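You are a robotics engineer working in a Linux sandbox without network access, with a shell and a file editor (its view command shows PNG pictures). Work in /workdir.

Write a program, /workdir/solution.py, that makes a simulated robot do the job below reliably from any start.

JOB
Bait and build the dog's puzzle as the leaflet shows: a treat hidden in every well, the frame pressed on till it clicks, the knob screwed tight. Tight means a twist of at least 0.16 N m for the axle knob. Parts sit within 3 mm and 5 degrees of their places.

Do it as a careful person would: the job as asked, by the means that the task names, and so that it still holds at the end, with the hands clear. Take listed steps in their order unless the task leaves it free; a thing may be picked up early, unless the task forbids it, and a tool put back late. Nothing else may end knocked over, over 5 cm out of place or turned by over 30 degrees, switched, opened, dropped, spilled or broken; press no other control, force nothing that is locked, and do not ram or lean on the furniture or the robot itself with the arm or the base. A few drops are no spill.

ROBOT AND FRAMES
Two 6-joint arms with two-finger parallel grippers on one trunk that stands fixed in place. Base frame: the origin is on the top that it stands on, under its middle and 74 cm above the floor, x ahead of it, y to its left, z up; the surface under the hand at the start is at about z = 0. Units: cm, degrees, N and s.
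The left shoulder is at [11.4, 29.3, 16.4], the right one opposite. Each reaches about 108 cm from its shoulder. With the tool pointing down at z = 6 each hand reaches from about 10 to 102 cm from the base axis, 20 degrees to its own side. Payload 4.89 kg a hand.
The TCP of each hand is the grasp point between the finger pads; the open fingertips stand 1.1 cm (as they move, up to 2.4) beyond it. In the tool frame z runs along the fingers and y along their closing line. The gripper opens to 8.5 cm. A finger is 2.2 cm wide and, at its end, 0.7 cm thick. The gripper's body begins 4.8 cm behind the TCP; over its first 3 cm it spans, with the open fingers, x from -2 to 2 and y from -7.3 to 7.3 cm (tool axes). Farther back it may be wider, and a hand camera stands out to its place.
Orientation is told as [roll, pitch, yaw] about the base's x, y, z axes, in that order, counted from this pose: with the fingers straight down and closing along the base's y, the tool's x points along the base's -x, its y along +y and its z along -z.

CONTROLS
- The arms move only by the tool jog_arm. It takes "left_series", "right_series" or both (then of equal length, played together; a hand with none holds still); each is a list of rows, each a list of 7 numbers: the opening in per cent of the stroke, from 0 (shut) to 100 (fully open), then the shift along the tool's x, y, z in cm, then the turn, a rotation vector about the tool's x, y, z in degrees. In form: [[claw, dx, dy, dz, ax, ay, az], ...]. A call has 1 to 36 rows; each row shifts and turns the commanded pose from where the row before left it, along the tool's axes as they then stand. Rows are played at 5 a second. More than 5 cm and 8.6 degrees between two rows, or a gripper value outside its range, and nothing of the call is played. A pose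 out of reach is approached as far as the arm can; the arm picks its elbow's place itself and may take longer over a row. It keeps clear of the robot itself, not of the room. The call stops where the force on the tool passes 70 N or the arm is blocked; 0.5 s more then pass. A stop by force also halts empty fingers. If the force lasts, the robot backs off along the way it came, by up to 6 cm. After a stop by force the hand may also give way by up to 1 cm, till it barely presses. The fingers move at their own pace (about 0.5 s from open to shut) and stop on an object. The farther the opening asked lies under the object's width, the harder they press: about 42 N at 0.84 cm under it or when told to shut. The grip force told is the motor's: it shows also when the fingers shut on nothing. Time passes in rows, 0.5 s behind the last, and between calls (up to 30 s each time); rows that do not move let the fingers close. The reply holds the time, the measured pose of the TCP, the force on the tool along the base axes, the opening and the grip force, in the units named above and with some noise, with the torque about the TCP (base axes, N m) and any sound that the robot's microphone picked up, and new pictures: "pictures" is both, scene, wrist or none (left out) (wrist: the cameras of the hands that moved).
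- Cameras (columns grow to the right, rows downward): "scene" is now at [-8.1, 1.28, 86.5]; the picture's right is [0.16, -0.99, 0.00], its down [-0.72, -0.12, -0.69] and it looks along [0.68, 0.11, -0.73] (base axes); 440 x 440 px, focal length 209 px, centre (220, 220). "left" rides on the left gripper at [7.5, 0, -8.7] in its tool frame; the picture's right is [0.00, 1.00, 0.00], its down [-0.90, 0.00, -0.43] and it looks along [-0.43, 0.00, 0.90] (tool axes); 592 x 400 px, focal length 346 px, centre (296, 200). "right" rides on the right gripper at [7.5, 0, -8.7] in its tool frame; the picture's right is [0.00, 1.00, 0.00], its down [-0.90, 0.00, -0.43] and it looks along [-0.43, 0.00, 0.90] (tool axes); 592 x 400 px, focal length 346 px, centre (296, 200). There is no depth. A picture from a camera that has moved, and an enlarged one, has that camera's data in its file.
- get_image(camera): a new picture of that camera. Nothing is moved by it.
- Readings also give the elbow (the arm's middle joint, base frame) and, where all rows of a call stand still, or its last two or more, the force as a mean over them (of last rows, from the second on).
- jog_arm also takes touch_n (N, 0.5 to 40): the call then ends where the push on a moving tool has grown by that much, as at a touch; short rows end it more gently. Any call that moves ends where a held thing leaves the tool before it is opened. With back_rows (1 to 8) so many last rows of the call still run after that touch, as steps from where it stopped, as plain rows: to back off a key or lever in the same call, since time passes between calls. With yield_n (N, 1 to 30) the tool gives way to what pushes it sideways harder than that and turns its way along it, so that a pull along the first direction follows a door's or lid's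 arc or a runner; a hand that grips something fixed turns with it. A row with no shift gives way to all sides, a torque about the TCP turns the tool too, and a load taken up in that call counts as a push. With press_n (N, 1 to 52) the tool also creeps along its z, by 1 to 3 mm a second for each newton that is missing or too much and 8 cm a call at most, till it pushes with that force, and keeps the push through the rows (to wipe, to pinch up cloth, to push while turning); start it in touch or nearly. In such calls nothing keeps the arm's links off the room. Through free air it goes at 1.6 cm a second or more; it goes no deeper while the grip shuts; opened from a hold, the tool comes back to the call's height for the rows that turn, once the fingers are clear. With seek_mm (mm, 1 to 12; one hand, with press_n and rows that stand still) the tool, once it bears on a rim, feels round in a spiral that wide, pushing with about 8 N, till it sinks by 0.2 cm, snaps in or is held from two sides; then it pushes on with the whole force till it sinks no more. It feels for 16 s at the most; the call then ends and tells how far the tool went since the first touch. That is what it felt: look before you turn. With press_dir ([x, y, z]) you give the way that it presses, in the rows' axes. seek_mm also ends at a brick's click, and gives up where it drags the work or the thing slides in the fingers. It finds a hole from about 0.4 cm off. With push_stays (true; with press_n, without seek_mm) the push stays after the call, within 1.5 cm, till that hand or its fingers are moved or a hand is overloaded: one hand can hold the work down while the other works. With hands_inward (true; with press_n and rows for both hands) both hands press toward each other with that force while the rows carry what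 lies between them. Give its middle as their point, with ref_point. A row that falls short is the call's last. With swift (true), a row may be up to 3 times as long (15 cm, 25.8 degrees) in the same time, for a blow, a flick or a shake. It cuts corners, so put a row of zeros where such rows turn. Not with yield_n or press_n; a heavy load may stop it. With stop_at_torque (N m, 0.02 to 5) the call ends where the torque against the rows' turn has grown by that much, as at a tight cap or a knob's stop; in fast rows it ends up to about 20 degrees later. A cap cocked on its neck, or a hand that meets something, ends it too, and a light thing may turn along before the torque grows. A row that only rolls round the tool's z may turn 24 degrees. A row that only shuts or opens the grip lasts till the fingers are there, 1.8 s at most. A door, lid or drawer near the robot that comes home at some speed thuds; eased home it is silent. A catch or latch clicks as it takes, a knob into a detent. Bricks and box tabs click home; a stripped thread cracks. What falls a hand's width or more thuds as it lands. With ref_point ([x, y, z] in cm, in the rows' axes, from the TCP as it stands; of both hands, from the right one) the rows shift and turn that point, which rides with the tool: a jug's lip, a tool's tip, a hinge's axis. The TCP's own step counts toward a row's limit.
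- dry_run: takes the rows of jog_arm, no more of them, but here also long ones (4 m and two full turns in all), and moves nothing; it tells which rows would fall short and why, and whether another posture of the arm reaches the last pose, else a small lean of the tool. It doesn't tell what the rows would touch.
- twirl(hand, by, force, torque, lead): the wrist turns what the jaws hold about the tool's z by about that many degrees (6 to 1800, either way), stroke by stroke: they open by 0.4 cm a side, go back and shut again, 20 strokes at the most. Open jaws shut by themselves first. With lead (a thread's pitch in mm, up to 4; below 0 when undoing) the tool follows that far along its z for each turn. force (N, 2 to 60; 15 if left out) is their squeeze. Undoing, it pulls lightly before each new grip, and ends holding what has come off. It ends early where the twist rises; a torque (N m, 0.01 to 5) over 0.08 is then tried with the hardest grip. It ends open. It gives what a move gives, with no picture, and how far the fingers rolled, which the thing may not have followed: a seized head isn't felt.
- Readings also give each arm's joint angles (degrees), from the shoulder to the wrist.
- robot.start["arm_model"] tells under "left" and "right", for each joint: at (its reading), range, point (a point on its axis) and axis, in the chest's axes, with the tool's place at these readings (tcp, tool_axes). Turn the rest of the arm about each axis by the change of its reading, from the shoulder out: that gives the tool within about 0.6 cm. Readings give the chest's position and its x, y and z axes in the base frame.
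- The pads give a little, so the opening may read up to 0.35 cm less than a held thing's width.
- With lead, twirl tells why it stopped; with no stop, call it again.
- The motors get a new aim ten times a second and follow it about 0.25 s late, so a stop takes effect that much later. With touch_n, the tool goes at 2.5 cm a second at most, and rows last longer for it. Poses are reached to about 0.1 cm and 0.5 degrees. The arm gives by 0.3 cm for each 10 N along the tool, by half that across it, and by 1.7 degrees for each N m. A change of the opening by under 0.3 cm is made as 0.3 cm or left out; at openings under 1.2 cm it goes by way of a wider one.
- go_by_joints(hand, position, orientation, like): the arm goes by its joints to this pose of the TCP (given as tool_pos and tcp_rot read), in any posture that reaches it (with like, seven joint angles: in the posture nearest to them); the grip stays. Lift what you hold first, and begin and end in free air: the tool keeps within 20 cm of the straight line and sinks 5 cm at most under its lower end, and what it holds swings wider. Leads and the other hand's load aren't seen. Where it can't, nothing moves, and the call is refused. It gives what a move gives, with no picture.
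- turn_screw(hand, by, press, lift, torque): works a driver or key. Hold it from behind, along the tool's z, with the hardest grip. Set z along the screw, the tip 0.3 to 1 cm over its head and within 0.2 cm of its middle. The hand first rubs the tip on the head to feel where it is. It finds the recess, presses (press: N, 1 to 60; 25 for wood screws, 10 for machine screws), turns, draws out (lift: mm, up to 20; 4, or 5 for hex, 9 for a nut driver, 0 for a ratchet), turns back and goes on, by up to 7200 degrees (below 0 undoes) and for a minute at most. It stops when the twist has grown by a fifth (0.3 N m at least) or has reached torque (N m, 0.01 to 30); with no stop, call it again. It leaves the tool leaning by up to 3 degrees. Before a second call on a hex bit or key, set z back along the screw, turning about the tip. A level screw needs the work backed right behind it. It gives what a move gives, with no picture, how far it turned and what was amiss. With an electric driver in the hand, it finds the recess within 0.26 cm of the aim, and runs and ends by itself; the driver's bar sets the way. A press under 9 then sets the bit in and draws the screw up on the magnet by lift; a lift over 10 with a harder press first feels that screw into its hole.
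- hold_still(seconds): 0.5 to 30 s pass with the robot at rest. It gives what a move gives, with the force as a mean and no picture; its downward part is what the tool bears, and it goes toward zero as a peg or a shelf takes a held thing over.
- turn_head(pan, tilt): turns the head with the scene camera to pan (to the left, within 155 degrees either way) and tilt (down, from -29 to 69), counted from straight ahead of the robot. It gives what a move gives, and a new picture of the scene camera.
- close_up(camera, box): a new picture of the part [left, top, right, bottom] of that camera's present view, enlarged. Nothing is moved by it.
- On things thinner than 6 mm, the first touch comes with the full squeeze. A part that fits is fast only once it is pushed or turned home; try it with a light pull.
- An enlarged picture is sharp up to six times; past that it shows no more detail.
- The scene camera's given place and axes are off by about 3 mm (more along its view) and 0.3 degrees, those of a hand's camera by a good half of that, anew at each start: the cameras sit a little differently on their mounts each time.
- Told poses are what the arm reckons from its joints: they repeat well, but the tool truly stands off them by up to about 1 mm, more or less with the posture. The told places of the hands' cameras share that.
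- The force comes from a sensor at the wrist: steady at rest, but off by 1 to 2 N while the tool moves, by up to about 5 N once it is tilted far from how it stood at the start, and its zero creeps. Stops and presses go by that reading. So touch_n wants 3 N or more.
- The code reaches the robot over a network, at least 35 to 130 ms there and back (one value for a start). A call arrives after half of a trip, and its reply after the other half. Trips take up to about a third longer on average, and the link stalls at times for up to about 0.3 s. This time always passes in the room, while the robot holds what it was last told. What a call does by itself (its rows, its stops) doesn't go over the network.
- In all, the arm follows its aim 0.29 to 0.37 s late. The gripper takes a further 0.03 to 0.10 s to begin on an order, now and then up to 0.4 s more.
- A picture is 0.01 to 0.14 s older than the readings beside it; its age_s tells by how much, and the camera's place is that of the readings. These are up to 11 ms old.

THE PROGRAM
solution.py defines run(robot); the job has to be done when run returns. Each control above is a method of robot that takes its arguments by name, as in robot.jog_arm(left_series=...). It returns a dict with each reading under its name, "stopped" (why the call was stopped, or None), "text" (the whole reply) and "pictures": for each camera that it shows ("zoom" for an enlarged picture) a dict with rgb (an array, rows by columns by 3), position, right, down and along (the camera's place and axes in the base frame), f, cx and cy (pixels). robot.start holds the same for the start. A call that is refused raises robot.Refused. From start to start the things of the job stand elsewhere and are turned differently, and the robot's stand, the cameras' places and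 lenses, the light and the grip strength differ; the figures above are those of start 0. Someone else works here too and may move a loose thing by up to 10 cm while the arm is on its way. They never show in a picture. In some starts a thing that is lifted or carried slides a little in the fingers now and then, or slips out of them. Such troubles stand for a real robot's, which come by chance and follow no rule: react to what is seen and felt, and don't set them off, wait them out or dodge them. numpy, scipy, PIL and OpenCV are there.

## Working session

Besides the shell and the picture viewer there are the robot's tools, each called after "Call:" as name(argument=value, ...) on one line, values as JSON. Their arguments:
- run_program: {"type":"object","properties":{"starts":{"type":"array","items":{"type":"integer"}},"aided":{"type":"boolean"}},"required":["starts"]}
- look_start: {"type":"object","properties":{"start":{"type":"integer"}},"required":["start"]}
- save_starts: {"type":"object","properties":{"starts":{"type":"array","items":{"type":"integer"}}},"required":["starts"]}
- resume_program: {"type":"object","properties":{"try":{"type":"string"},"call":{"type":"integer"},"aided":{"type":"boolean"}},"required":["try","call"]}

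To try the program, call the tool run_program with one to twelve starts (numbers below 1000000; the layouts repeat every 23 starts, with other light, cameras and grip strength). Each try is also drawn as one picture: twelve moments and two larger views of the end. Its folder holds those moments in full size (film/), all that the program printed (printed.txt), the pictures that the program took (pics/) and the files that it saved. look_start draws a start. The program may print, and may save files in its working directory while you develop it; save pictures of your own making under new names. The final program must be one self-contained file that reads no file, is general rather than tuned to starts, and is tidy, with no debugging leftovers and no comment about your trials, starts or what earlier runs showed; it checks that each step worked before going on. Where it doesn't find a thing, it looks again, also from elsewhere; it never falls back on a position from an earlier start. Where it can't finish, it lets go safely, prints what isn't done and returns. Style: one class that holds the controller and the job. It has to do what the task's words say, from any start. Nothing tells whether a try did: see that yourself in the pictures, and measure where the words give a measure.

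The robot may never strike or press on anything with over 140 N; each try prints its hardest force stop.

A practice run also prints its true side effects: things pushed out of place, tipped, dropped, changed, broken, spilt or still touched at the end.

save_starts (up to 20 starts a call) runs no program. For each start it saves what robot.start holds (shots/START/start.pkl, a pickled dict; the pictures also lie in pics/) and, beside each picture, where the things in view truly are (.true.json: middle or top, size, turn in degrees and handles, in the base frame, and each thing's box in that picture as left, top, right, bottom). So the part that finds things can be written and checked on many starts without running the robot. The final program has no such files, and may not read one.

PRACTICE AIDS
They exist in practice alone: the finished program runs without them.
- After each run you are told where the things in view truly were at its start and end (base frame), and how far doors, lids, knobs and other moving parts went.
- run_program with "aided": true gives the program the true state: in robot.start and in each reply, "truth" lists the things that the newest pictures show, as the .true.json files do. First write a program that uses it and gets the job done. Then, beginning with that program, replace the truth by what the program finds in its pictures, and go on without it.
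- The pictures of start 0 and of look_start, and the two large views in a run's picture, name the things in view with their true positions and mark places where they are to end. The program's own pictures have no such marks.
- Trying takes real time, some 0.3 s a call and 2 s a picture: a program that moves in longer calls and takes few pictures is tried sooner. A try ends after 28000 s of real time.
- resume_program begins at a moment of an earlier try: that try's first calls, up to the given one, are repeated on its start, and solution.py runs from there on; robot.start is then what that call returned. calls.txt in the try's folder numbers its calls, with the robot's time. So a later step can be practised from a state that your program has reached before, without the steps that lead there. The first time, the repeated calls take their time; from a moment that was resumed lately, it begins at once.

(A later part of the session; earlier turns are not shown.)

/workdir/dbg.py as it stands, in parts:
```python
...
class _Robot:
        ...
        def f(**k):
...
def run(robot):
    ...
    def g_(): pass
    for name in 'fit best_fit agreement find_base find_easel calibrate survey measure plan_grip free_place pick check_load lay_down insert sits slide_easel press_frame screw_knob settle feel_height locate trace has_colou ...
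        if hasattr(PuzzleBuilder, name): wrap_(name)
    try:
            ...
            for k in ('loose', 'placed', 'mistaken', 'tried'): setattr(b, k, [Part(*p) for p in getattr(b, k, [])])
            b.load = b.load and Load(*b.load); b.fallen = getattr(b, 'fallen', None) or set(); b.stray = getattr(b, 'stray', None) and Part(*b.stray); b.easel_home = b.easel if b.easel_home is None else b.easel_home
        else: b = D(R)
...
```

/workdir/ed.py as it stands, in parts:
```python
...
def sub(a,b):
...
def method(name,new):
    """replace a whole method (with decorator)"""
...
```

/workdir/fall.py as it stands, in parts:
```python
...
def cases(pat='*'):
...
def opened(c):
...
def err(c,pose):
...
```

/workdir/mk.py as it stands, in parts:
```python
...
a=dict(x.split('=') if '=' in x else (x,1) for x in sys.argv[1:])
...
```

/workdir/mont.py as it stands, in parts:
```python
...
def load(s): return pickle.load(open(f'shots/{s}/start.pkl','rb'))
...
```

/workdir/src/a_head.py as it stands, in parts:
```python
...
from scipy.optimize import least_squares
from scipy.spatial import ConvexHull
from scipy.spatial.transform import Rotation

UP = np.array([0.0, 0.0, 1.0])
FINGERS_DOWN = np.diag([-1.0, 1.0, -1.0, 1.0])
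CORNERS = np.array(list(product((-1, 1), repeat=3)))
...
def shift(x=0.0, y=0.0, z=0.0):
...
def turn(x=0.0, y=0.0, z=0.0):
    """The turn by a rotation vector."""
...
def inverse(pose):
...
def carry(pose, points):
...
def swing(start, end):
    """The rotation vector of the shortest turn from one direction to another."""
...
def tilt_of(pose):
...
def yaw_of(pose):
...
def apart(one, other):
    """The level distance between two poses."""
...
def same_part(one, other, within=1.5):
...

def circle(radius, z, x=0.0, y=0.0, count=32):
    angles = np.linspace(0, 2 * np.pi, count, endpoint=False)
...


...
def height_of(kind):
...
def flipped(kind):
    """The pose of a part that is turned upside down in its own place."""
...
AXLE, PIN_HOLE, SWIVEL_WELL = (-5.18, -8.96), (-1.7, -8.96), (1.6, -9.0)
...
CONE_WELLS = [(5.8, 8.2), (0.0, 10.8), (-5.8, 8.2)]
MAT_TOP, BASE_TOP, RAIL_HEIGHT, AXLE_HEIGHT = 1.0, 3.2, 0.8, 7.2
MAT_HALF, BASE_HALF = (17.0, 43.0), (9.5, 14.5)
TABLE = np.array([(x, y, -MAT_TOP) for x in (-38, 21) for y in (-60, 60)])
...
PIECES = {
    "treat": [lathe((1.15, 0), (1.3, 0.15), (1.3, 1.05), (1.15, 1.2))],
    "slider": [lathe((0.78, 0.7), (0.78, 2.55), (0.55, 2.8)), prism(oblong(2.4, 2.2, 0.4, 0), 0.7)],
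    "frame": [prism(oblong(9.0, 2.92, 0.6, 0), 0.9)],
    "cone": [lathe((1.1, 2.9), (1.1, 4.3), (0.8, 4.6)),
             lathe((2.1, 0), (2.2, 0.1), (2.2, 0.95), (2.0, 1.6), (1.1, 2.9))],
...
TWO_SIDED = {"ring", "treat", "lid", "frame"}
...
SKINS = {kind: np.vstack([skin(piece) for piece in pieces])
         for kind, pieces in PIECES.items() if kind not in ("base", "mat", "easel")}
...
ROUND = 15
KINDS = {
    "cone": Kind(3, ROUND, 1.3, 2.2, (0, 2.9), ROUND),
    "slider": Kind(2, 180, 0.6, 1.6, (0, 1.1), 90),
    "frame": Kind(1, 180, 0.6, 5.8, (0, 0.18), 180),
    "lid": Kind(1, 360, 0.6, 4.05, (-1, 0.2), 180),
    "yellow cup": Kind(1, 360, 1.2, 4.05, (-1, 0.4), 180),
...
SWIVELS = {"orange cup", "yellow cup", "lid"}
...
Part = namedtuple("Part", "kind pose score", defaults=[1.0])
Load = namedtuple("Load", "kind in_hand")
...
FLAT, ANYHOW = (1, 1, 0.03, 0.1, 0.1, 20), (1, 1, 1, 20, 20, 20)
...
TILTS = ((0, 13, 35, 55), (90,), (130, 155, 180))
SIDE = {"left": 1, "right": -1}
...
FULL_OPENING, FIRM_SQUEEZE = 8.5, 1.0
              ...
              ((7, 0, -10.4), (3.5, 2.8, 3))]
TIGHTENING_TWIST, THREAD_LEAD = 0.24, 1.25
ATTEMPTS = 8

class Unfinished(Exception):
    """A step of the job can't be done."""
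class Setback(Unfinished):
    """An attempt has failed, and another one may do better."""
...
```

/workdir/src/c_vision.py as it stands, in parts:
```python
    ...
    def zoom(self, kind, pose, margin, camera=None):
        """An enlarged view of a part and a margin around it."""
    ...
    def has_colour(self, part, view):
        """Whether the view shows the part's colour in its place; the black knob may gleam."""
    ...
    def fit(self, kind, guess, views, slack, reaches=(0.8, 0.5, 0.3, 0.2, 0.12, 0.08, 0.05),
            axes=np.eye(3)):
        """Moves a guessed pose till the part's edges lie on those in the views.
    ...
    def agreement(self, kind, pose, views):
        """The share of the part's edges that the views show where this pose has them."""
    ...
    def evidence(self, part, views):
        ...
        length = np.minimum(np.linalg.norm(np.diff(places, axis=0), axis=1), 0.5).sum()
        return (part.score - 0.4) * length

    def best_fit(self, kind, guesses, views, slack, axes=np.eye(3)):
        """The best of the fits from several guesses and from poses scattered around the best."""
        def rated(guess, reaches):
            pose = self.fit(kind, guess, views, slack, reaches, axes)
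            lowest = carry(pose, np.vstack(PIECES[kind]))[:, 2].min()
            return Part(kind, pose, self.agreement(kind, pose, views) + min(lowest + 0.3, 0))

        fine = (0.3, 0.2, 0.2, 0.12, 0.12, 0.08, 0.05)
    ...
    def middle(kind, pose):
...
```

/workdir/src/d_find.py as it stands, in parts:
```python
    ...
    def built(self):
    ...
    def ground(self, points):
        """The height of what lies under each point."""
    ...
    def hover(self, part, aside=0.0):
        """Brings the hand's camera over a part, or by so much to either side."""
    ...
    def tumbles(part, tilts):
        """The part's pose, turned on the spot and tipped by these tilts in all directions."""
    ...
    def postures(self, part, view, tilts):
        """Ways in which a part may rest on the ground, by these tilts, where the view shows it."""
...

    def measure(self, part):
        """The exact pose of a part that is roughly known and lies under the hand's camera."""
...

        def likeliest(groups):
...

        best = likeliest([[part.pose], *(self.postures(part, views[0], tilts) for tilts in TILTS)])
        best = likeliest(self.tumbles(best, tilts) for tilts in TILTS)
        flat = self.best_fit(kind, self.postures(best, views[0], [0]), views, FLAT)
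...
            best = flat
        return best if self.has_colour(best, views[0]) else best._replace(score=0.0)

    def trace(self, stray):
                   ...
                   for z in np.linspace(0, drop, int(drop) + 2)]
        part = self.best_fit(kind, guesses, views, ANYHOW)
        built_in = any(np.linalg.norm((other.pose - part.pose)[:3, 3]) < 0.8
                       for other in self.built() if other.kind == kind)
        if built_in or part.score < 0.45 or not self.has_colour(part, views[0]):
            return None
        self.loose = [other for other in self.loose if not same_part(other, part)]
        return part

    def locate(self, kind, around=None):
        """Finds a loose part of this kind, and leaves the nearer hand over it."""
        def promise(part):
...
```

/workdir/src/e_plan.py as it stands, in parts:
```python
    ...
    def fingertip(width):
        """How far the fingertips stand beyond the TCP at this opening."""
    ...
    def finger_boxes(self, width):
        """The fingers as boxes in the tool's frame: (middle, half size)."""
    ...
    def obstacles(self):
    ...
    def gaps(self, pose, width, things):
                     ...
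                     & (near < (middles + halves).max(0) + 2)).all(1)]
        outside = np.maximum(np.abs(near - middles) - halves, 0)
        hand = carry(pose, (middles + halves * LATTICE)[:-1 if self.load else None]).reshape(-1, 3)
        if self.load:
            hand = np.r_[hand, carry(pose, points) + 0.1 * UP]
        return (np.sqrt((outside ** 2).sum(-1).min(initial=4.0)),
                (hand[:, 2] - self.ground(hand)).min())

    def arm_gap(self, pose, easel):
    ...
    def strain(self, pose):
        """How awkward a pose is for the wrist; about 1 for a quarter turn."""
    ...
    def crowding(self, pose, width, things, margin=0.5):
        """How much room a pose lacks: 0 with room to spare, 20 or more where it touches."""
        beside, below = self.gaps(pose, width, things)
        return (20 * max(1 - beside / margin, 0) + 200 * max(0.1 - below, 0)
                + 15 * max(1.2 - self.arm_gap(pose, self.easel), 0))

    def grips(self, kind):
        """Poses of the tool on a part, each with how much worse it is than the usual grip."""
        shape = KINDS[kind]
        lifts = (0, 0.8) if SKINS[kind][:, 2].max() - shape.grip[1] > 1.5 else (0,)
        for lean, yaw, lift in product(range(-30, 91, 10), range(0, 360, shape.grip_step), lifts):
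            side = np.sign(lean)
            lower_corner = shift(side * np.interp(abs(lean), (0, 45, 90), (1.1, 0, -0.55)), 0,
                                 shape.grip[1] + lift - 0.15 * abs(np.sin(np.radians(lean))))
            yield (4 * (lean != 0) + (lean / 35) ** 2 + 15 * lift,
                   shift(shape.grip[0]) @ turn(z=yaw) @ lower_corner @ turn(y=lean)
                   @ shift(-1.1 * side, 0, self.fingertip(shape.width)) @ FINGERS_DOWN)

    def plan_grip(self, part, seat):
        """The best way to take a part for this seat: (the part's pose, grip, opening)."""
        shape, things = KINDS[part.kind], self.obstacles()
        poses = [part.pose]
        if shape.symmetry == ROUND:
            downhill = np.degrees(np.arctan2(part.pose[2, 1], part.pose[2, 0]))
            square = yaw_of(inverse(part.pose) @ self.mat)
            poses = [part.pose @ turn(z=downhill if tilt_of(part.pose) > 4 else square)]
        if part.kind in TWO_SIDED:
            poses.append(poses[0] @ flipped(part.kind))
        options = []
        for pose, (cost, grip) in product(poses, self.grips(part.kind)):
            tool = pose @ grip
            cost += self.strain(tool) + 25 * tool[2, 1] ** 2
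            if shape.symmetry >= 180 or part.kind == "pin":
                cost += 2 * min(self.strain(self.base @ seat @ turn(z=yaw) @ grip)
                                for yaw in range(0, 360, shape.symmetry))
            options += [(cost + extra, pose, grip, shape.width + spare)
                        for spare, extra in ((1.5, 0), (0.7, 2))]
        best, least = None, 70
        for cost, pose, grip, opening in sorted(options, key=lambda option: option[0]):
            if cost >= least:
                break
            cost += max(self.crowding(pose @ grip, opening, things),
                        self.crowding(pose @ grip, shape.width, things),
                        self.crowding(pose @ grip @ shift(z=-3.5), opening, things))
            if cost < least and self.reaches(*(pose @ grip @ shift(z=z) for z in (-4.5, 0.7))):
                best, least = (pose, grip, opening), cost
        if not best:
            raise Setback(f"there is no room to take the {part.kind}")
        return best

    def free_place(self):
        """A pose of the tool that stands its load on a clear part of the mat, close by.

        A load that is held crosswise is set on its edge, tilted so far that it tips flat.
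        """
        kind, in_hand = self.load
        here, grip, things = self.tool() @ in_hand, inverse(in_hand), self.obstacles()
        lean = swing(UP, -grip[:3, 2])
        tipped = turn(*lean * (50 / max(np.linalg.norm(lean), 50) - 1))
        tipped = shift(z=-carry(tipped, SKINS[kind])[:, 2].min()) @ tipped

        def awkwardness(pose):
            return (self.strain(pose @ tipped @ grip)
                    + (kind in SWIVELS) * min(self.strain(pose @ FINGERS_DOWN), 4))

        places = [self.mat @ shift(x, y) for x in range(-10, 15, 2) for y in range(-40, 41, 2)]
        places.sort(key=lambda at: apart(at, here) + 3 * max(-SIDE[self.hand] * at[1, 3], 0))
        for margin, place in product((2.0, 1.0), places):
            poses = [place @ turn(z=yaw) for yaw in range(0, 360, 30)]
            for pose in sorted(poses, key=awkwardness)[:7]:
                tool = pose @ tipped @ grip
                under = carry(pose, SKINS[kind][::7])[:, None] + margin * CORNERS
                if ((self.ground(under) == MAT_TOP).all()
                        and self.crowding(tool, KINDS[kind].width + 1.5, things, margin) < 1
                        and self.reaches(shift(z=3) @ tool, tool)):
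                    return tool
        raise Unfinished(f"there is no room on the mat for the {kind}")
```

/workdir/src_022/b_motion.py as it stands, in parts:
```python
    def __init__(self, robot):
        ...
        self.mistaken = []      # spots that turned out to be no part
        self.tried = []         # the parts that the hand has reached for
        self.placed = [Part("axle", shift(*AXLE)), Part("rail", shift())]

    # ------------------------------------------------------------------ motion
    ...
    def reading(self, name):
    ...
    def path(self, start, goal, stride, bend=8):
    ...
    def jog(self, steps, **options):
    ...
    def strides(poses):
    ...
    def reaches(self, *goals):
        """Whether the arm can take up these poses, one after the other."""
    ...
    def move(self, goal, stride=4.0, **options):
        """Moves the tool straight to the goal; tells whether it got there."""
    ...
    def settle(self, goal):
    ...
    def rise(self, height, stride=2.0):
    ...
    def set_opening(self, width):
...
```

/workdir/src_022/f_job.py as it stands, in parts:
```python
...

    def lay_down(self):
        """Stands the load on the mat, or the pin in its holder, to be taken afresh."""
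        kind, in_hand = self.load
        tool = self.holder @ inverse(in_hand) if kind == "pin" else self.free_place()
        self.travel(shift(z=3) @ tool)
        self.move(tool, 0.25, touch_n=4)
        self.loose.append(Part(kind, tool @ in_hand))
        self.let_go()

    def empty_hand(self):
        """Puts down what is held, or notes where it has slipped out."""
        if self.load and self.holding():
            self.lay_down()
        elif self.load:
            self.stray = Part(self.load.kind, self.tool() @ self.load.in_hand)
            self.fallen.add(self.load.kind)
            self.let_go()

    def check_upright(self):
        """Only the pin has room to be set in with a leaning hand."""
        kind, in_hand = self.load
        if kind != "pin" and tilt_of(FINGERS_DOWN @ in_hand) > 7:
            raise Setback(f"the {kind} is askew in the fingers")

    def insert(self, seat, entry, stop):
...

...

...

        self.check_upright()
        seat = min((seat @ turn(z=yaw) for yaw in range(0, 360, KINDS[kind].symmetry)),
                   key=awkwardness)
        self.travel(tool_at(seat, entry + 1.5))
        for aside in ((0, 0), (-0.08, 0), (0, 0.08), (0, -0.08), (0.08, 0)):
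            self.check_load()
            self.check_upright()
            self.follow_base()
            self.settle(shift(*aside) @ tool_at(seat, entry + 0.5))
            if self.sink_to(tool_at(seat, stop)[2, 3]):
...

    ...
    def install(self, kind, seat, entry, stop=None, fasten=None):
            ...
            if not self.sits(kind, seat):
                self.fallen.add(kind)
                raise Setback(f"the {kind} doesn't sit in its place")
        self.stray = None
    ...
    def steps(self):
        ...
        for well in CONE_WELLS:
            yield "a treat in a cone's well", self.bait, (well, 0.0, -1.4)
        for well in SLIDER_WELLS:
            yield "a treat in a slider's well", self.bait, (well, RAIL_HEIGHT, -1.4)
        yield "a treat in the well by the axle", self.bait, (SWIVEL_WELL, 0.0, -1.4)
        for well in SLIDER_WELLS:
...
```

```bash
cd /workdir && cat > p4.py <<'E'
from ed import *
sub('''        best = likeliest([[part.pose], *(self.postures(part, views[0], tilts) for tilts in TILTS)])
        best = likeliest(self.tumbles(best, tilts) for tilts in TILTS)
''','''        upright, *others = (self.postures(part, views[0], tilts) for tilts in TILTS)
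        best = likeliest([[part.pose, *upright]])
        if best.score < 0.7 or kind in self.fallen:
            best = likeliest([[best.pose], *others])
            best = likeliest(self.tumbles(best, tilts) for tilts in TILTS)
''')
sub('''        return (part.score - 0.4) * length
''','''        sunk = min(self.ground(places).min(), BASE_TOP + WELL_FLOOR) - 0.3 - self.lowest(*part[:2])
        return (part.score - 0.4 - max(sunk, 0)) * length
''')
sub('''            lowest = carry(pose, np.vstack(PIECES[kind]))[:, 2].min()
            return Part(kind, pose, self.agreement(kind, pose, views) + min(lowest + 0.3, 0))
''','''            sunk = max(-0.3 - self.lowest(kind, pose), 0)
            return Part(kind, pose, self.agreement(kind, pose, views) - sunk)
''')
sub('''        return carry(pose, UP * height_of(kind) / 2)
''','''        return carry(pose, UP * height_of(kind) / 2)

    @staticmethod
    def lowest(kind, pose):
        return carry(pose, np.vstack(PIECES[kind]))[:, 2].min()
''')
sub('''MAT_TOP, BASE_TOP, RAIL_HEIGHT, AXLE_HEIGHT = 1.0, 3.2, 0.8, 7.2
''','''WELL_FLOOR, RAIL_HEIGHT, AXLE_HEIGHT = -1.4, 0.8, 7.2
MAT_TOP, BASE_TOP = 1.0, 3.2
''')
sub('(well, 0.0, -1.4)','(well, 0.0, WELL_FLOOR)'); sub('(well, RAIL_HEIGHT, -1.4)','(well, RAIL_HEIGHT, WELL_FLOOR)'); sub('(SWIVEL_WELL, 0.0, -1.4)','(SWIVEL_WELL, 0.0, WELL_FLOOR)')
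sub('''        part = self.best_fit(kind, guesses, views, ANYHOW)
        built_in = any(np.linalg.norm((other.pose - part.pose)[:3, 3]) < 0.8
                       for other in self.built() if other.kind == kind)
        if built_in or part.score < 0.45 or not self.has_colour(part, views[0]):
            return None
''','''        part = self.best_fit(kind, guesses, views, ANYHOW)
        if part.score < 0.3 or not self.has_colour(part, views[0]):
            return None
        self.hover(part)
        part = self.measure(part)
        middle = self.middle(kind, part.pose)
        if part.score < 0.5 or any(np.linalg.norm(self.middle(kind, other.pose) - middle) < 0.8
                                   for other in self.built() if other.kind == kind):
            return None
''')
sub('''        outside = np.maximum(np.abs(near - middles) - halves, 0)
''','''        beyond = np.abs(near - middles) - halves
        beside = np.linalg.norm(np.maximum(beyond, 0), axis=-1) + np.minimum(beyond.max(-1), 0)
''')
sub('''        return (np.sqrt((outside ** 2).sum(-1).min(initial=4.0)),
                (hand[:, 2] - self.ground(hand)).min())
''','''        return beside.min(initial=2.0), (hand[:, 2] - self.ground(hand)).min()
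''')
sub('''        return (20 * max(1 - beside / margin, 0) + 200 * max(0.1 - below, 0)
''','''        return (20 * max(1 - beside / margin, 0) + 80 * max(-beside, 0) + 200 * max(0.1 - below, 0)
''')
method('grips','''
    def grips(self, kind):
        """Grips that leave the part's underside free: (cost, pose of the tool, width)."""
        shape = KINDS[kind]
        lifts = (0, 0.8) if height_of(kind) - shape.grip[1] > 1.5 else (0,)
        for lean, yaw, lift in product(range(-50, 91, 10), range(0, 360, shape.grip_step), lifts):
            side, slant = np.sign(lean), np.radians(abs(lean))
            reach = max(np.interp(abs(lean), (0, 45, 90), (1.1, 0, -0.55)),
                        min(2.2 * np.cos(slant) - shape.width / 2, 1.1) if kind == "pin" else -1)
            lower_corner = shift(side * reach, 0, shape.grip[1] + lift - 0.15 * np.sin(slant))
            yield (4 * (lean != 0) + (lean / 35) ** 2 + 15 * lift,
                   shift(shape.grip[0]) @ turn(z=yaw) @ lower_corner @ turn(y=lean)
                   @ shift(-1.1 * side, 0, self.fingertip(shape.width)) @ FINGERS_DOWN, shape.width)

    def pinches(self, kind):
        """Grips on any two opposite sides, which serve to lay the part down in a better way."""
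        for axes in (turn(), turn(z=90), turn(x=90)):
            points = carry(inverse(axes), np.vstack(PIECES[kind]))
            near, far = (points[np.abs(points[:, 1] - end) < 0.05].mean(0)
                         for end in (points[:, 1].min(), points[:, 1].max()))
            width = np.ptp(points[:, 1])
            for lean, yaw, depth in product(range(0, 360, 15), (0, 180), (0.8, 0.4)):
                grip = (axes @ shift(*(near + far) / 2) @ turn(y=lean) @ turn(z=yaw)
                        @ shift(z=self.fingertip(width) - depth) @ FINGERS_DOWN)
                if width < FULL_OPENING - 1.5:
                    yield 28 - 10 * depth + (tilt_of(grip @ FINGERS_DOWN) / 28) ** 2, grip, width
''')
method('plan_grip','''
    def plan_grip(self, part, seat):
        """The best way to take a part for this seat: (the part's pose, grip, width, opening)."""
        kind, shape, things = part.kind, KINDS[part.kind], self.obstacles()
        poses = [part.pose]
        if shape.symmetry == ROUND:
            downhill = np.degrees(np.arctan2(part.pose[2, 1], part.pose[2, 0]))
            square = yaw_of(inverse(part.pose) @ self.mat)
            poses = [part.pose @ turn(z=downhill if tilt_of(part.pose) > 4 else square)]
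        if kind in TWO_SIDED:
            poses.append(poses[0] @ flipped(kind))
        options = []
        for pose, (cost, grip, width) in product(poses, [*self.grips(kind), *self.pinches(kind)]):
            tool = pose @ grip
            cost += self.strain(tool) + 25 * tool[2, 1] ** 2
            cost += 30 * sum(same_grip(tool, other) for other in self.failed_grips)
            if kind == "pin" and not self.can_set(Load(kind, inverse(grip))):
                cost += 30
            elif shape.symmetry >= 180 or kind == "pin":
                cost += min([2 * self.strain(self.base @ seat @ turn(z=yaw) @ grip)
                             for yaw in range(0, 360, max(shape.symmetry, 90))] + [12])
            options += [(cost + extra, pose, grip, width, width + spare)
                        for spare, extra in ((1.5, 0), (0.7, 2))]
        best, least = None, 90
        for cost, pose, grip, width, opening in sorted(options, key=lambda option: option[0]):
            if cost >= least:
                break
            cost += max(self.crowding(pose @ grip, opening, things),
                        self.crowding(pose @ grip, width, things),
                        self.crowding(pose @ grip @ shift(z=-3.5), opening, things))
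            if cost < least and self.reaches(*(pose @ grip @ shift(z=z) for z in (-4.5, 0.7))):
                best, least = (pose, grip, width, opening), cost
        return best

    @staticmethod
    def can_set(load):
        """Whether a load is held upright enough; only the pin leaves room for a leaning hand."""
        return tilt_of(FINGERS_DOWN @ load.in_hand) < (56 if load.kind == "pin" else 7)

    def way_out(self, part):
        """A short level step that takes a part away from the things and ledges around it."""
        points = carry(part.pose, SKINS[part.kind][::7])
        floor, things = np.median(self.ground(points)), KDTree(self.obstacles())

        def tightness(step):
            around = (points + step)[:, None] + 1.5 * CORNERS
            on_mat = carry(inverse(self.mat), around)[..., :2]
            off_table = ((on_mat < TABLE[0, :2]) | (on_mat > TABLE[-1, :2])).any(-1)
            return ((self.ground(around) != floor).mean() + 3 * off_table.mean()
                    + 2 * np.exp(-things.query(points + step)[0]).mean())

        return min(circle(2.5, 0, count=16), key=lambda step: tightness(step) + tightness(step / 2))
''')
sub('from scipy.spatial import ConvexHull\n','from scipy.spatial import ConvexHull, KDTree\n')
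sub('''def circle(''','''def same_grip(one, other):
    change = inverse(one) @ other
    return np.linalg.norm(change[:3, 3]) < 1.5 and np.abs(np.diag(change)).min() > 0.92


def circle(''')
sub('''        self.tried = []         # the parts that the hand has reached for
''','''        self.tried = []         # the parts that the hand has reached for
        self.failed_grips = []  # the poses in which it has come back empty
''')
method('free_place','''
    def free_place(self):
        """A pose of the tool that stands its load on a clear part of the mat, close by.

        A load that is held crosswise is set on its edge, as upright as the hand can lean, so
        that it tips flat or at least onto its side. The pin is laid on its side.
        """
        kind, in_hand = self.load
        here, grip, things = self.tool() @ in_hand, inverse(in_hand), self.obstacles()
        opening, lean = self.reading("width") + 1.3, swing(UP, -grip[:3, 2])
        askew = np.linalg.norm(lean) + 1e-9
        tipped = turn(*-lean / askew * (PIN_AT_REST if kind == "pin" else max(askew - 55, 0)))
        fingers = np.vstack([middle + half * CORNERS for middle, half in self.finger_boxes(opening)])
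        low = min(self.lowest(kind, tipped), carry(tipped @ grip, fingers)[:, 2].min() - 0.1)
        tipped = shift(z=-low) @ tipped

        def awkwardness(pose):
            return (self.strain(pose @ tipped @ grip)
                    + (kind in SWIVELS) * min(self.strain(pose @ FINGERS_DOWN), 4))

        places = [self.mat @ shift(x, y) for x in range(-10, 15, 2) for y in range(-40, 41, 2)]
        places.sort(key=lambda at: apart(at, here) + 3 * max(-SIDE[self.hand] * at[1, 3], 0))
        for margin, place in product((2.0, 1.0), places):
            poses = [place @ turn(z=yaw) for yaw in range(0, 360, 30)]
            for pose in sorted(poses, key=awkwardness)[:7]:
                tool = pose @ tipped @ grip
                points = np.vstack([carry(at, SKINS[kind][::7]) for at in (pose, pose @ tipped)])
                if ((self.ground(points[:, None] + margin * CORNERS) == MAT_TOP).all()
                        and self.crowding(tool, opening, things, margin) < 1
                        and self.reaches(shift(z=3) @ tool, tool)):
                    return tool
        raise Unfinished(f"there is no room on the mat for the {kind}")
''')
sub('''TIGHTENING_TWIST, THREAD_LEAD''','''PIN_AT_REST = 85.0      # its tilt when it lies on its head's rim and its tip
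TIGHTENING_TWIST, THREAD_LEAD''')
sub('ATTEMPTS = 8','ATTEMPTS = 12')
method('pick','''
    def drag(self, part, step):
        """Draws a part along the ground, with the shut fingers pressed lightly on its top."""
        points = carry(part.pose, SKINS[part.kind])
        off_middle = np.linalg.norm(points - self.middle(part.kind, part.pose), axis=1)
        top = shift(*points[np.argmax(points[:, 2] - 0.1 * off_middle)] + self.fingertip(0.3) * UP)
        things = self.obstacles()
        tool = min((top @ turn(z=yaw) @ FINGERS_DOWN for yaw in range(0, 360, 15)),
                   key=lambda at: self.strain(at) + self.crowding(shift(z=0.4) @ at, 0.3, things))
        self.opening[self.hand] = 0.3
        self.travel(shift(z=3) @ tool)
        self.move(shift(z=0.2) @ tool, 0.3, touch_n=3)
        slide = self.strides(self.path(self.tool(), shift(*step) @ self.tool(), 0.25))
        self.jog([np.eye(4)] * 8 + slide, press_n=4)
        self.rise(3.0)

    def pick(self, part, seat):
        """Takes a part and lifts it; one that is hemmed in is only drawn clear."""
        kind, shape = part.kind, KINDS[part.kind]
        plan = self.plan_grip(part, seat)
        step = None if plan else self.way_out(part)
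        self.loose.append(part)
        self.tried.append(part)
        if not plan:
            self.drag(part, step)
            raise Setback(f"there is no room to take the {kind}")
        pose, grip, width, self.opening[self.hand] = plan
        self.failed_grips.append(pose @ grip)
        self.travel(pose @ grip @ shift(z=-3.5))
        views = [self.zoom(kind, pose, 1.5)]
        spin = 5 * (shape.symmetry > ROUND or tilt_of(pose) > 45)
        seen = self.fit(kind, pose, views, (1, 1, 0.02, 0.3, 0.3, spin))
        if self.agreement(kind, seen, views) < 0.35 or apart(seen, pose) > 0.7:
            raise Setback(f"the {kind} isn't where it was")
        self.move(seen @ grip @ shift(z=-3.0))
        self.move(seen @ grip, 0.4, touch_n=5)
        if (inverse(seen @ grip) @ self.tool())[2, 3] < -0.25:
            self.move(self.tool() @ shift(z=-4))
            raise Setback(f"something is in the way of the {kind}")
        if kind == "treat":
            self.close_gently(width)
        else:
            self.set_opening(width - FIRM_SQUEEZE)
        if not self.holding() or self.reading("width") > width + 0.35:
            self.let_go()
            raise Setback(f"the fingers have missed the {kind}")
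        self.loose.pop()
        self.load, self.stray, self.failed_grips = Load(kind, inverse(self.tool()) @ seen), None, []
        if kind == "pin" and kind not in self.fallen:
            self.holder = seen
        self.rise(3.0, 1.0)
''')
method('lay_down','''
    def lay_down(self):
        """Puts the load on the mat, or an upright pin into its holder, to be taken afresh."""
        kind, in_hand = self.load
        upright_pin = kind == "pin" and tilt_of(FINGERS_DOWN @ in_hand) < 25
        tool = self.holder @ inverse(in_hand) if upright_pin else self.free_place()
        self.travel(shift(z=3) @ tool)
        self.move(tool, 0.25, touch_n=4)
        self.loose.append(Part(kind, tool @ in_hand))
        self.let_go()
''')
method('empty_hand','''
    def empty_hand(self):
        """Puts down what is held, or notes where it has slipped out."""
        if self.load and self.holding():
            self.lay_down()
        elif self.load:
            self.stray = Part(self.load.kind, self.tool() @ self.load.in_hand)
            self.let_go()
        if self.stray:
            self.fallen.add(self.stray.kind)
''')
method('check_upright','''
    def check_upright(self):
        if not self.can_set(self.load):
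            raise Setback(f"the {self.load.kind} is askew in the fingers")
''')
sub('''                self.fallen.add(kind)
                raise Setback(f"the {kind} doesn't sit''','''                raise Setback(f"the {kind} doesn't sit''')
E
python3 p4.py; python3 mk.py; awk 'length>100' src/*.py
```

```text
        fingers = np.vstack([middle + half * CORNERS for middle, half in self.finger_boxes(opening)])
```

```bash
cd /workdir && cat > p5.py <<'E'
from ed import *
sub('''        fingers = np.vstack([middle + half * CORNERS for middle, half in self.finger_boxes(opening)])
        low = min(self.lowest(kind, tipped), carry(tipped @ grip, fingers)[:, 2].min() - 0.1)
''','''        fingers = [middle + half * CORNERS for middle, half in self.finger_boxes(opening)]
        low = min(self.lowest(kind, tipped), carry(tipped @ grip, fingers)[..., 2].min() - 0.1)
''')
sub('''        if kind == "pin" and kind not in self.fallen:
''','''        if kind == "pin" and kind not in self.fallen and tilt_of(seen) < 10:
''')
sub('''        upright_pin = kind == "pin" and tilt_of(FINGERS_DOWN @ in_hand) < 25
        tool = self.holder @ inverse(in_hand) if upright_pin else self.free_place()
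''','''        if kind == "pin" and self.holder is not None and tilt_of(FINGERS_DOWN @ in_hand) < 25:
            tool = self.holder @ inverse(in_hand)
        else:
            tool = self.free_place()
''')
sub('''        self.move(shift(z=0.2) @ tool, 0.3, touch_n=3)
        slide = self.strides(self.path(self.tool(), shift(*step) @ self.tool(), 0.25))
        self.jog([np.eye(4)] * 8 + slide, press_n=4)
''','''        if self.move(shift(z=0.2) @ tool, 0.3, touch_n=3):
            slide = self.strides(self.path(self.tool(), shift(*step) @ self.tool(), 0.25))
            self.jog([np.eye(4)] * 8 + slide, press_n=4)
''')
sub('''        flat = self.best_fit(kind, self.postures(best, views[0], [0]), views, FLAT)
        if flat.score > best.score - 0.1 * (tilt_of(best.pose) < 45 or kind in TWO_SIDED):
            best = flat
''','''        tilts = (0, PIN_AT_REST) if kind == "pin" else (0,)
        flat = self.best_fit(kind, self.postures(self.squared(best), views[0], tilts), views, FLAT)
        alike = kind in TWO_SIDED or tilt_of(inverse(flat.pose) @ best.pose) < 45
        if flat.score > best.score - 0.1 * alike:
            best = flat
''')
sub('''    def measure(self, part):''','''    def squared(self, part):
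        """A round part with its x axis turned up its slope, or else along the mat's."""
        if KINDS[part.kind].symmetry > ROUND:
            return part
        uphill = np.degrees(np.arctan2(part.pose[2, 1], part.pose[2, 0]))
        yaw = uphill if tilt_of(part.pose) > 4 else yaw_of(inverse(part.pose) @ self.mat)
        return part._replace(pose=part.pose @ turn(z=yaw))

    def measure(self, part):''')
sub('''        poses = [part.pose]
        if shape.symmetry == ROUND:
            downhill = np.degrees(np.arctan2(part.pose[2, 1], part.pose[2, 0]))
            square = yaw_of(inverse(part.pose) @ self.mat)
            poses = [part.pose @ turn(z=downhill if tilt_of(part.pose) > 4 else square)]
''','''        poses = [self.squared(part).pose]
''')
sub('''        seat = min((seat @ turn(z=yaw) for yaw in range(0, 360, KINDS[kind].symmetry)),
                   key=awkwardness)
        self.travel(tool_at(seat, entry + 1.5))
        for aside in ((0, 0), (-0.08, 0), (0, 0.08), (0, -0.08), (0.08, 0)):
''','''        seats = sorted((seat @ turn(z=yaw) for yaw in range(0, 360, KINDS[kind].symmetry)),
                       key=awkwardness)
        seat = next((at for at in seats if self.reaches(tool_at(at, entry), tool_at(at, stop))),
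                    seats[0])
        self.travel(tool_at(seat, entry + 1.5))
        play = 0.22 if kind == "pin" else 0.08
        for aside in ((0, 0), (-play, 0), (0, play), (0, -play), (play, 0)):
''')
sub('''self.settle(shift(*aside) @ tool_at(seat, entry + 0.5))''','''self.settle(tool_at(seat @ shift(*aside), entry + 0.5))''')
E
python3 p5.py; sed -i "s/close_gently inspect'/close_gently inspect drag'/" dbg.py; sed -i "s/b.fallen = getattr(b, 'fallen', None) or set();/b.fallen = getattr(b, 'fallen', None) or set(); b.failed_grips = [];/" dbg.py; python3 mk.py; cat > t30.py <<'E'
from fall import *
def fmt(a):
    u = a @ FINGERS_DOWN
    return '<%.1f %.1f %.1f y%.0f t%.0f>' % (*a[:3, 3], yaw_of(u), tilt_of(u))
seen=set()
for c in cases(sys.argv[1]):
    if not c['truth']: continue
    key=(c['kind'],tuple(np.round(c['truth']['centre'])))
    e=err(c,c['pose'])
    if key in seen or e[0]>2.2 or c['who']!='measure' and e[0]>.3: continue
    if c['truth']['tilt']<3 and (c['kind'],0) in seen: continue
    seen.add(key); seen.add((c['kind'],c['truth']['tilt']))
    b,vs=opened(c); k=c['kind']; part=Part(k,c['pose']); b.failed_grips=[]; b.reaches=lambda *a:True
    if e[0]>.45 or e[1]>5:
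        q=list(vs); b.zoom=lambda *a:q.pop(0); b.hover=lambda *a,**k:None; b.fallen={k}; part=b.measure(part)
    b.loose=[p for p in b.loose if not same_part(p,part,7 if KINDS[k].count==1 else 3)]
    t=time.time(); plan=b.plan_grip(part,shift(*PIN_HOLE,-1 if k=='pin' else 0)); t=time.time()-t; o=''
    if plan:
        pose,grip,w,op=plan; o='tool %s rel %.0f w %.1f %.1f roll %.0f crowd %.0f'%(fmt(pose@grip),tilt_of(grip@FINGERS_DOWN),w,op,np.degrees(np.arcsin((pose@grip)[2,1])),b.crowding(pose@grip,op,b.obstacles()))
        b.load=Load(k,inverse(grip)); b.tool=lambda *a:pose@grip; b.now[b.hand+'_width']=w
        if not b.can_set(b.load):
            t2=time.time(); f=b.free_place(); o+=' -> %s part tilt %.0f low %.1f %.1fs'%(fmt(f),tilt_of(f@inverse(grip)),b.lowest(k,f@inverse(grip)),time.time()-t2)
    print(c['d'][-2:],k,c['ns'],c['truth']['centre'],round(tilt_of(part.pose)),'%.1fs'%t,o,flush=True)
E
python3 t30.py '023*'
```

```text
48 treat (103,) [57.8, 18.0, 1.6] 0 0.1s tool <57.8 18.0 3.7 y-15 t0> rel 0 w 2.6 4.1 roll 0 crowd 0
48 slider (333,) [49.5, 22.0, 2.4] 0 0.1s tool <49.5 22.0 4.5 y0 t0> rel 0 w 1.6 3.1 roll -0 crowd 0
48 slider (365, 370) [45.7, 2.5, 5.0] 13 0.1s tool <45.8 3.0 7.0 y-90 t13> rel 0 w 1.6 3.1 roll -0 crowd 0
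48 cone (494,) [36.1, 11.5, 3.3] 0 0.1s tool <36.1 11.5 6.3 y-30 t0> rel 0 w 2.2 3.7 roll 0 crowd 0
48 cone (620, 625) [34.6, 37.4, 2.9] 22 0.1s tool <33.5 37.5 5.5 y-0 t22> rel 0 w 2.2 3.7 roll 0 crowd 0
48 cone (721, 726) [46.5, 16.6, 2.7] 108 0.1s tool <46.5 18.6 3.9 y-90 t18> rel 90 w 2.2 3.7 roll 0 crowd 0 -> <46.4 17.6 6.4 y30 t55> part tilt 35 low 1.0 0.0s
48 orange cup (797,) [40.3, -42.1, 2.0] 0 0.0s tool <39.0 -41.9 3.6 y-9 t0> rel 0 w 4.0 5.5 roll 0 crowd 0
48 yellow cup (912,) [43.8, -32.5, 2.0] 0 0.0s tool <42.5 -32.5 3.6 y-0 t0> rel 0 w 4.0 5.5 roll 0 crowd 0
48 yellow cup (963, 968) [47.1, -19.8, 3.0] 95 0.1s tool <47.6 -19.8 5.0 y2 t9> rel 90 w 2.0 3.5 roll 5 crowd 0 -> <48.0 -33.2 4.6 y75 t55> part tilt 35 low 1.1 1.3s
48 treat (1032, 1037) [70.3, 41.9, 1.1] 31 0.1s tool <70.6 43.0 2.9 y75 t31> rel 0 w 2.6 4.1 roll -0 crowd 0
48 lid (1157,) [43.8, -24.5, 1.5] 0 0.1s tool <42.5 -24.5 3.4 y-0 t0> rel 0 w 4.0 5.5 roll -0 crowd 0
48 ring (1269, 1274) [55.7, -44.9, 1.4] 1 0.1s tool <55.7 -44.9 3.5 y-15 t1> rel 0 w 2.8 4.3 roll -0 crowd 0
48 knob (1484, 1490) [65.4, -44.9, 2.1] 0 0.1s tool <65.4 -44.9 3.6 y-14 t0> rel 0 w 3.2 4.8 roll 0 crowd 0
48 knob (1562, 1567) [48.7, -7.2, 4.6] 28 1.0s tool <49.3 -6.9 6.3 y86 t19> rel 20 w 3.2 4.0 roll 19 crowd 5 -> <64.9 -8.3 3.9 y75 t20> part tilt 0 low 1.0 0.5s
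48 pin (1713,) [55.5, -25.5, 5.1] 0 0.2s tool <55.5 -25.5 9.6 y15 t0> rel 0 w 1.8 3.3 roll -0 crowd 0
48 pin (1775, 1780) [64.5, -20.5, 1.7] 86 0.3s tool <68.3 -18.7 3.7 y26 t36> rel 50 w 1.8 3.3 roll -0 crowd 0
53 frame (385,) [64.5, -22.0, 1.5] 0 0.1s tool <64.5 -22.0 3.1 y90 t0> rel 0 w 5.8 7.3 roll -0 crowd 0
53 cone (595, 600) [33.6, 44.6, 2.8] 15 0.2s tool <33.0 44.6 5.8 y0 t5> rel 10 w 2.2 3.7 roll -0 crowd 0 -> <43.1 44.1 6.4 y30 t10> part tilt 0 low 1.0 0.0s
53 treat (706, 711) [50.2, 52.2, 1.1] 27 0.1s tool <50.2 53.2 2.9 y90 t27> rel 0 w 2.6 4.1 roll -0 crowd 0
53 treat (744, 749) [50.7, 8.5, 4.5] 48 0.7s tool <50.2 7.8 6.6 y-98 t11> rel 50 w 2.6 3.3 roll 11 crowd 0 -> <42.2 26.7 3.6 y-45 t50> part tilt 0 low 1.0 1.0s
53 treat (788,) [62.0, 11.6, 1.6] 0 0.1s tool <61.9 11.6 3.7 y-0 t0> rel 0 w 2.6 4.1 roll -0 crowd 0
53 yellow cup (860, 865) [46.8, -8.6, 3.0] 34 0.5s tool <45.6 -10.1 4.9 y5 t34> rel 10 w 4.0 4.8 roll 34 crowd 22 -> <44.0 -24.0 4.5 y-0 t10> part tilt 0 low 1.0 1.1s
53 lid (1017,) [45.2, -15.5, 1.5] 0 0.2s tool <43.9 -15.2 3.4 y-13 t0> rel 0 w 4.0 4.8 roll 0 crowd 16
53 ring (1111, 1116) [48.4, -7.4, 2.3] 90 5.6s tool <48.4 -8.1 4.1 y93 t0> rel 90 w 2.8 4.3 roll -0 crowd 64 -> <45.0 -16.8 3.7 y-90 t55> part tilt 35 low 1.0 0.5s
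53 knob (1337, 1342) [42.4, -13.8, 2.1] 179 0.3s tool <42.0 -14.0 3.6 y22 t16> rel 165 w 3.4 4.9 roll 0 crowd 0 -> <43.2 -18.2 3.9 y-60 t55> part tilt 110 low 1.0 0.1s
53 knob (1404, 1409) [47.4, 3.8, 4.8] 91 2.8s tool <47.5 4.1 6.4 y-91 t2> rel 90 w 3.2 4.0 roll -2 crowd 42 -> <65.4 8.5 3.8 y45 t55> part tilt 35 low 1.0 0.4s
53 knob (1431, 1436) [64.9, 6.0, 2.1] 179 0.5s tool <64.5 6.2 3.6 y-29 t16> rel 165 w 3.4 4.9 roll 0 crowd 0 -> <65.1 6.4 3.9 y60 t55> part tilt 110 low 1.0 0.0s
53 pin (1688, 1693) [53.3, -4.3, 3.9] 83 0.8s tool <56.9 -4.6 6.0 y175 t13> rel 70 w 1.8 3.3 roll -0 crowd 0 -> <45.0 -21.7 3.8 y90 t15> part tilt 85 low 1.0 0.3s
61 treat (116, 121) [70.9, 28.4, 1.1] 34 0.1s tool <72.1 28.3 2.8 y-0 t34> rel 0 w 2.6 4.1 roll -0 crowd 1
61 treat (194, 199) [34.9, 37.4, 1.1] 149 0.1s tool <33.8 37.4 2.8 y-4 t31> rel 0 w 2.6 4.1 roll 0 crowd 0
61 slider (367, 372) [45.8, 12.4, 5.0] 13 0.1s tool <45.8 12.8 7.0 y-90 t13> rel 0 w 1.6 3.1 roll -1 crowd 0Traceback (most recent call last):
  File "/workdir/t30.py", line 22, in <module>
    t2=time.time(); f=b.free_place(); o+=' -> %s part tilt %.0f low %.1f %.1fs'%(fmt(f),tilt_of(f@inverse(grip)),b.lowest(k,f@inverse(grip)),time.time()-t2)
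                      ~~~~~~~~~~~~^^
  File "<string>", line 1169, in free_place
t1.Unfinished: there is no room on the mat for the cone
```

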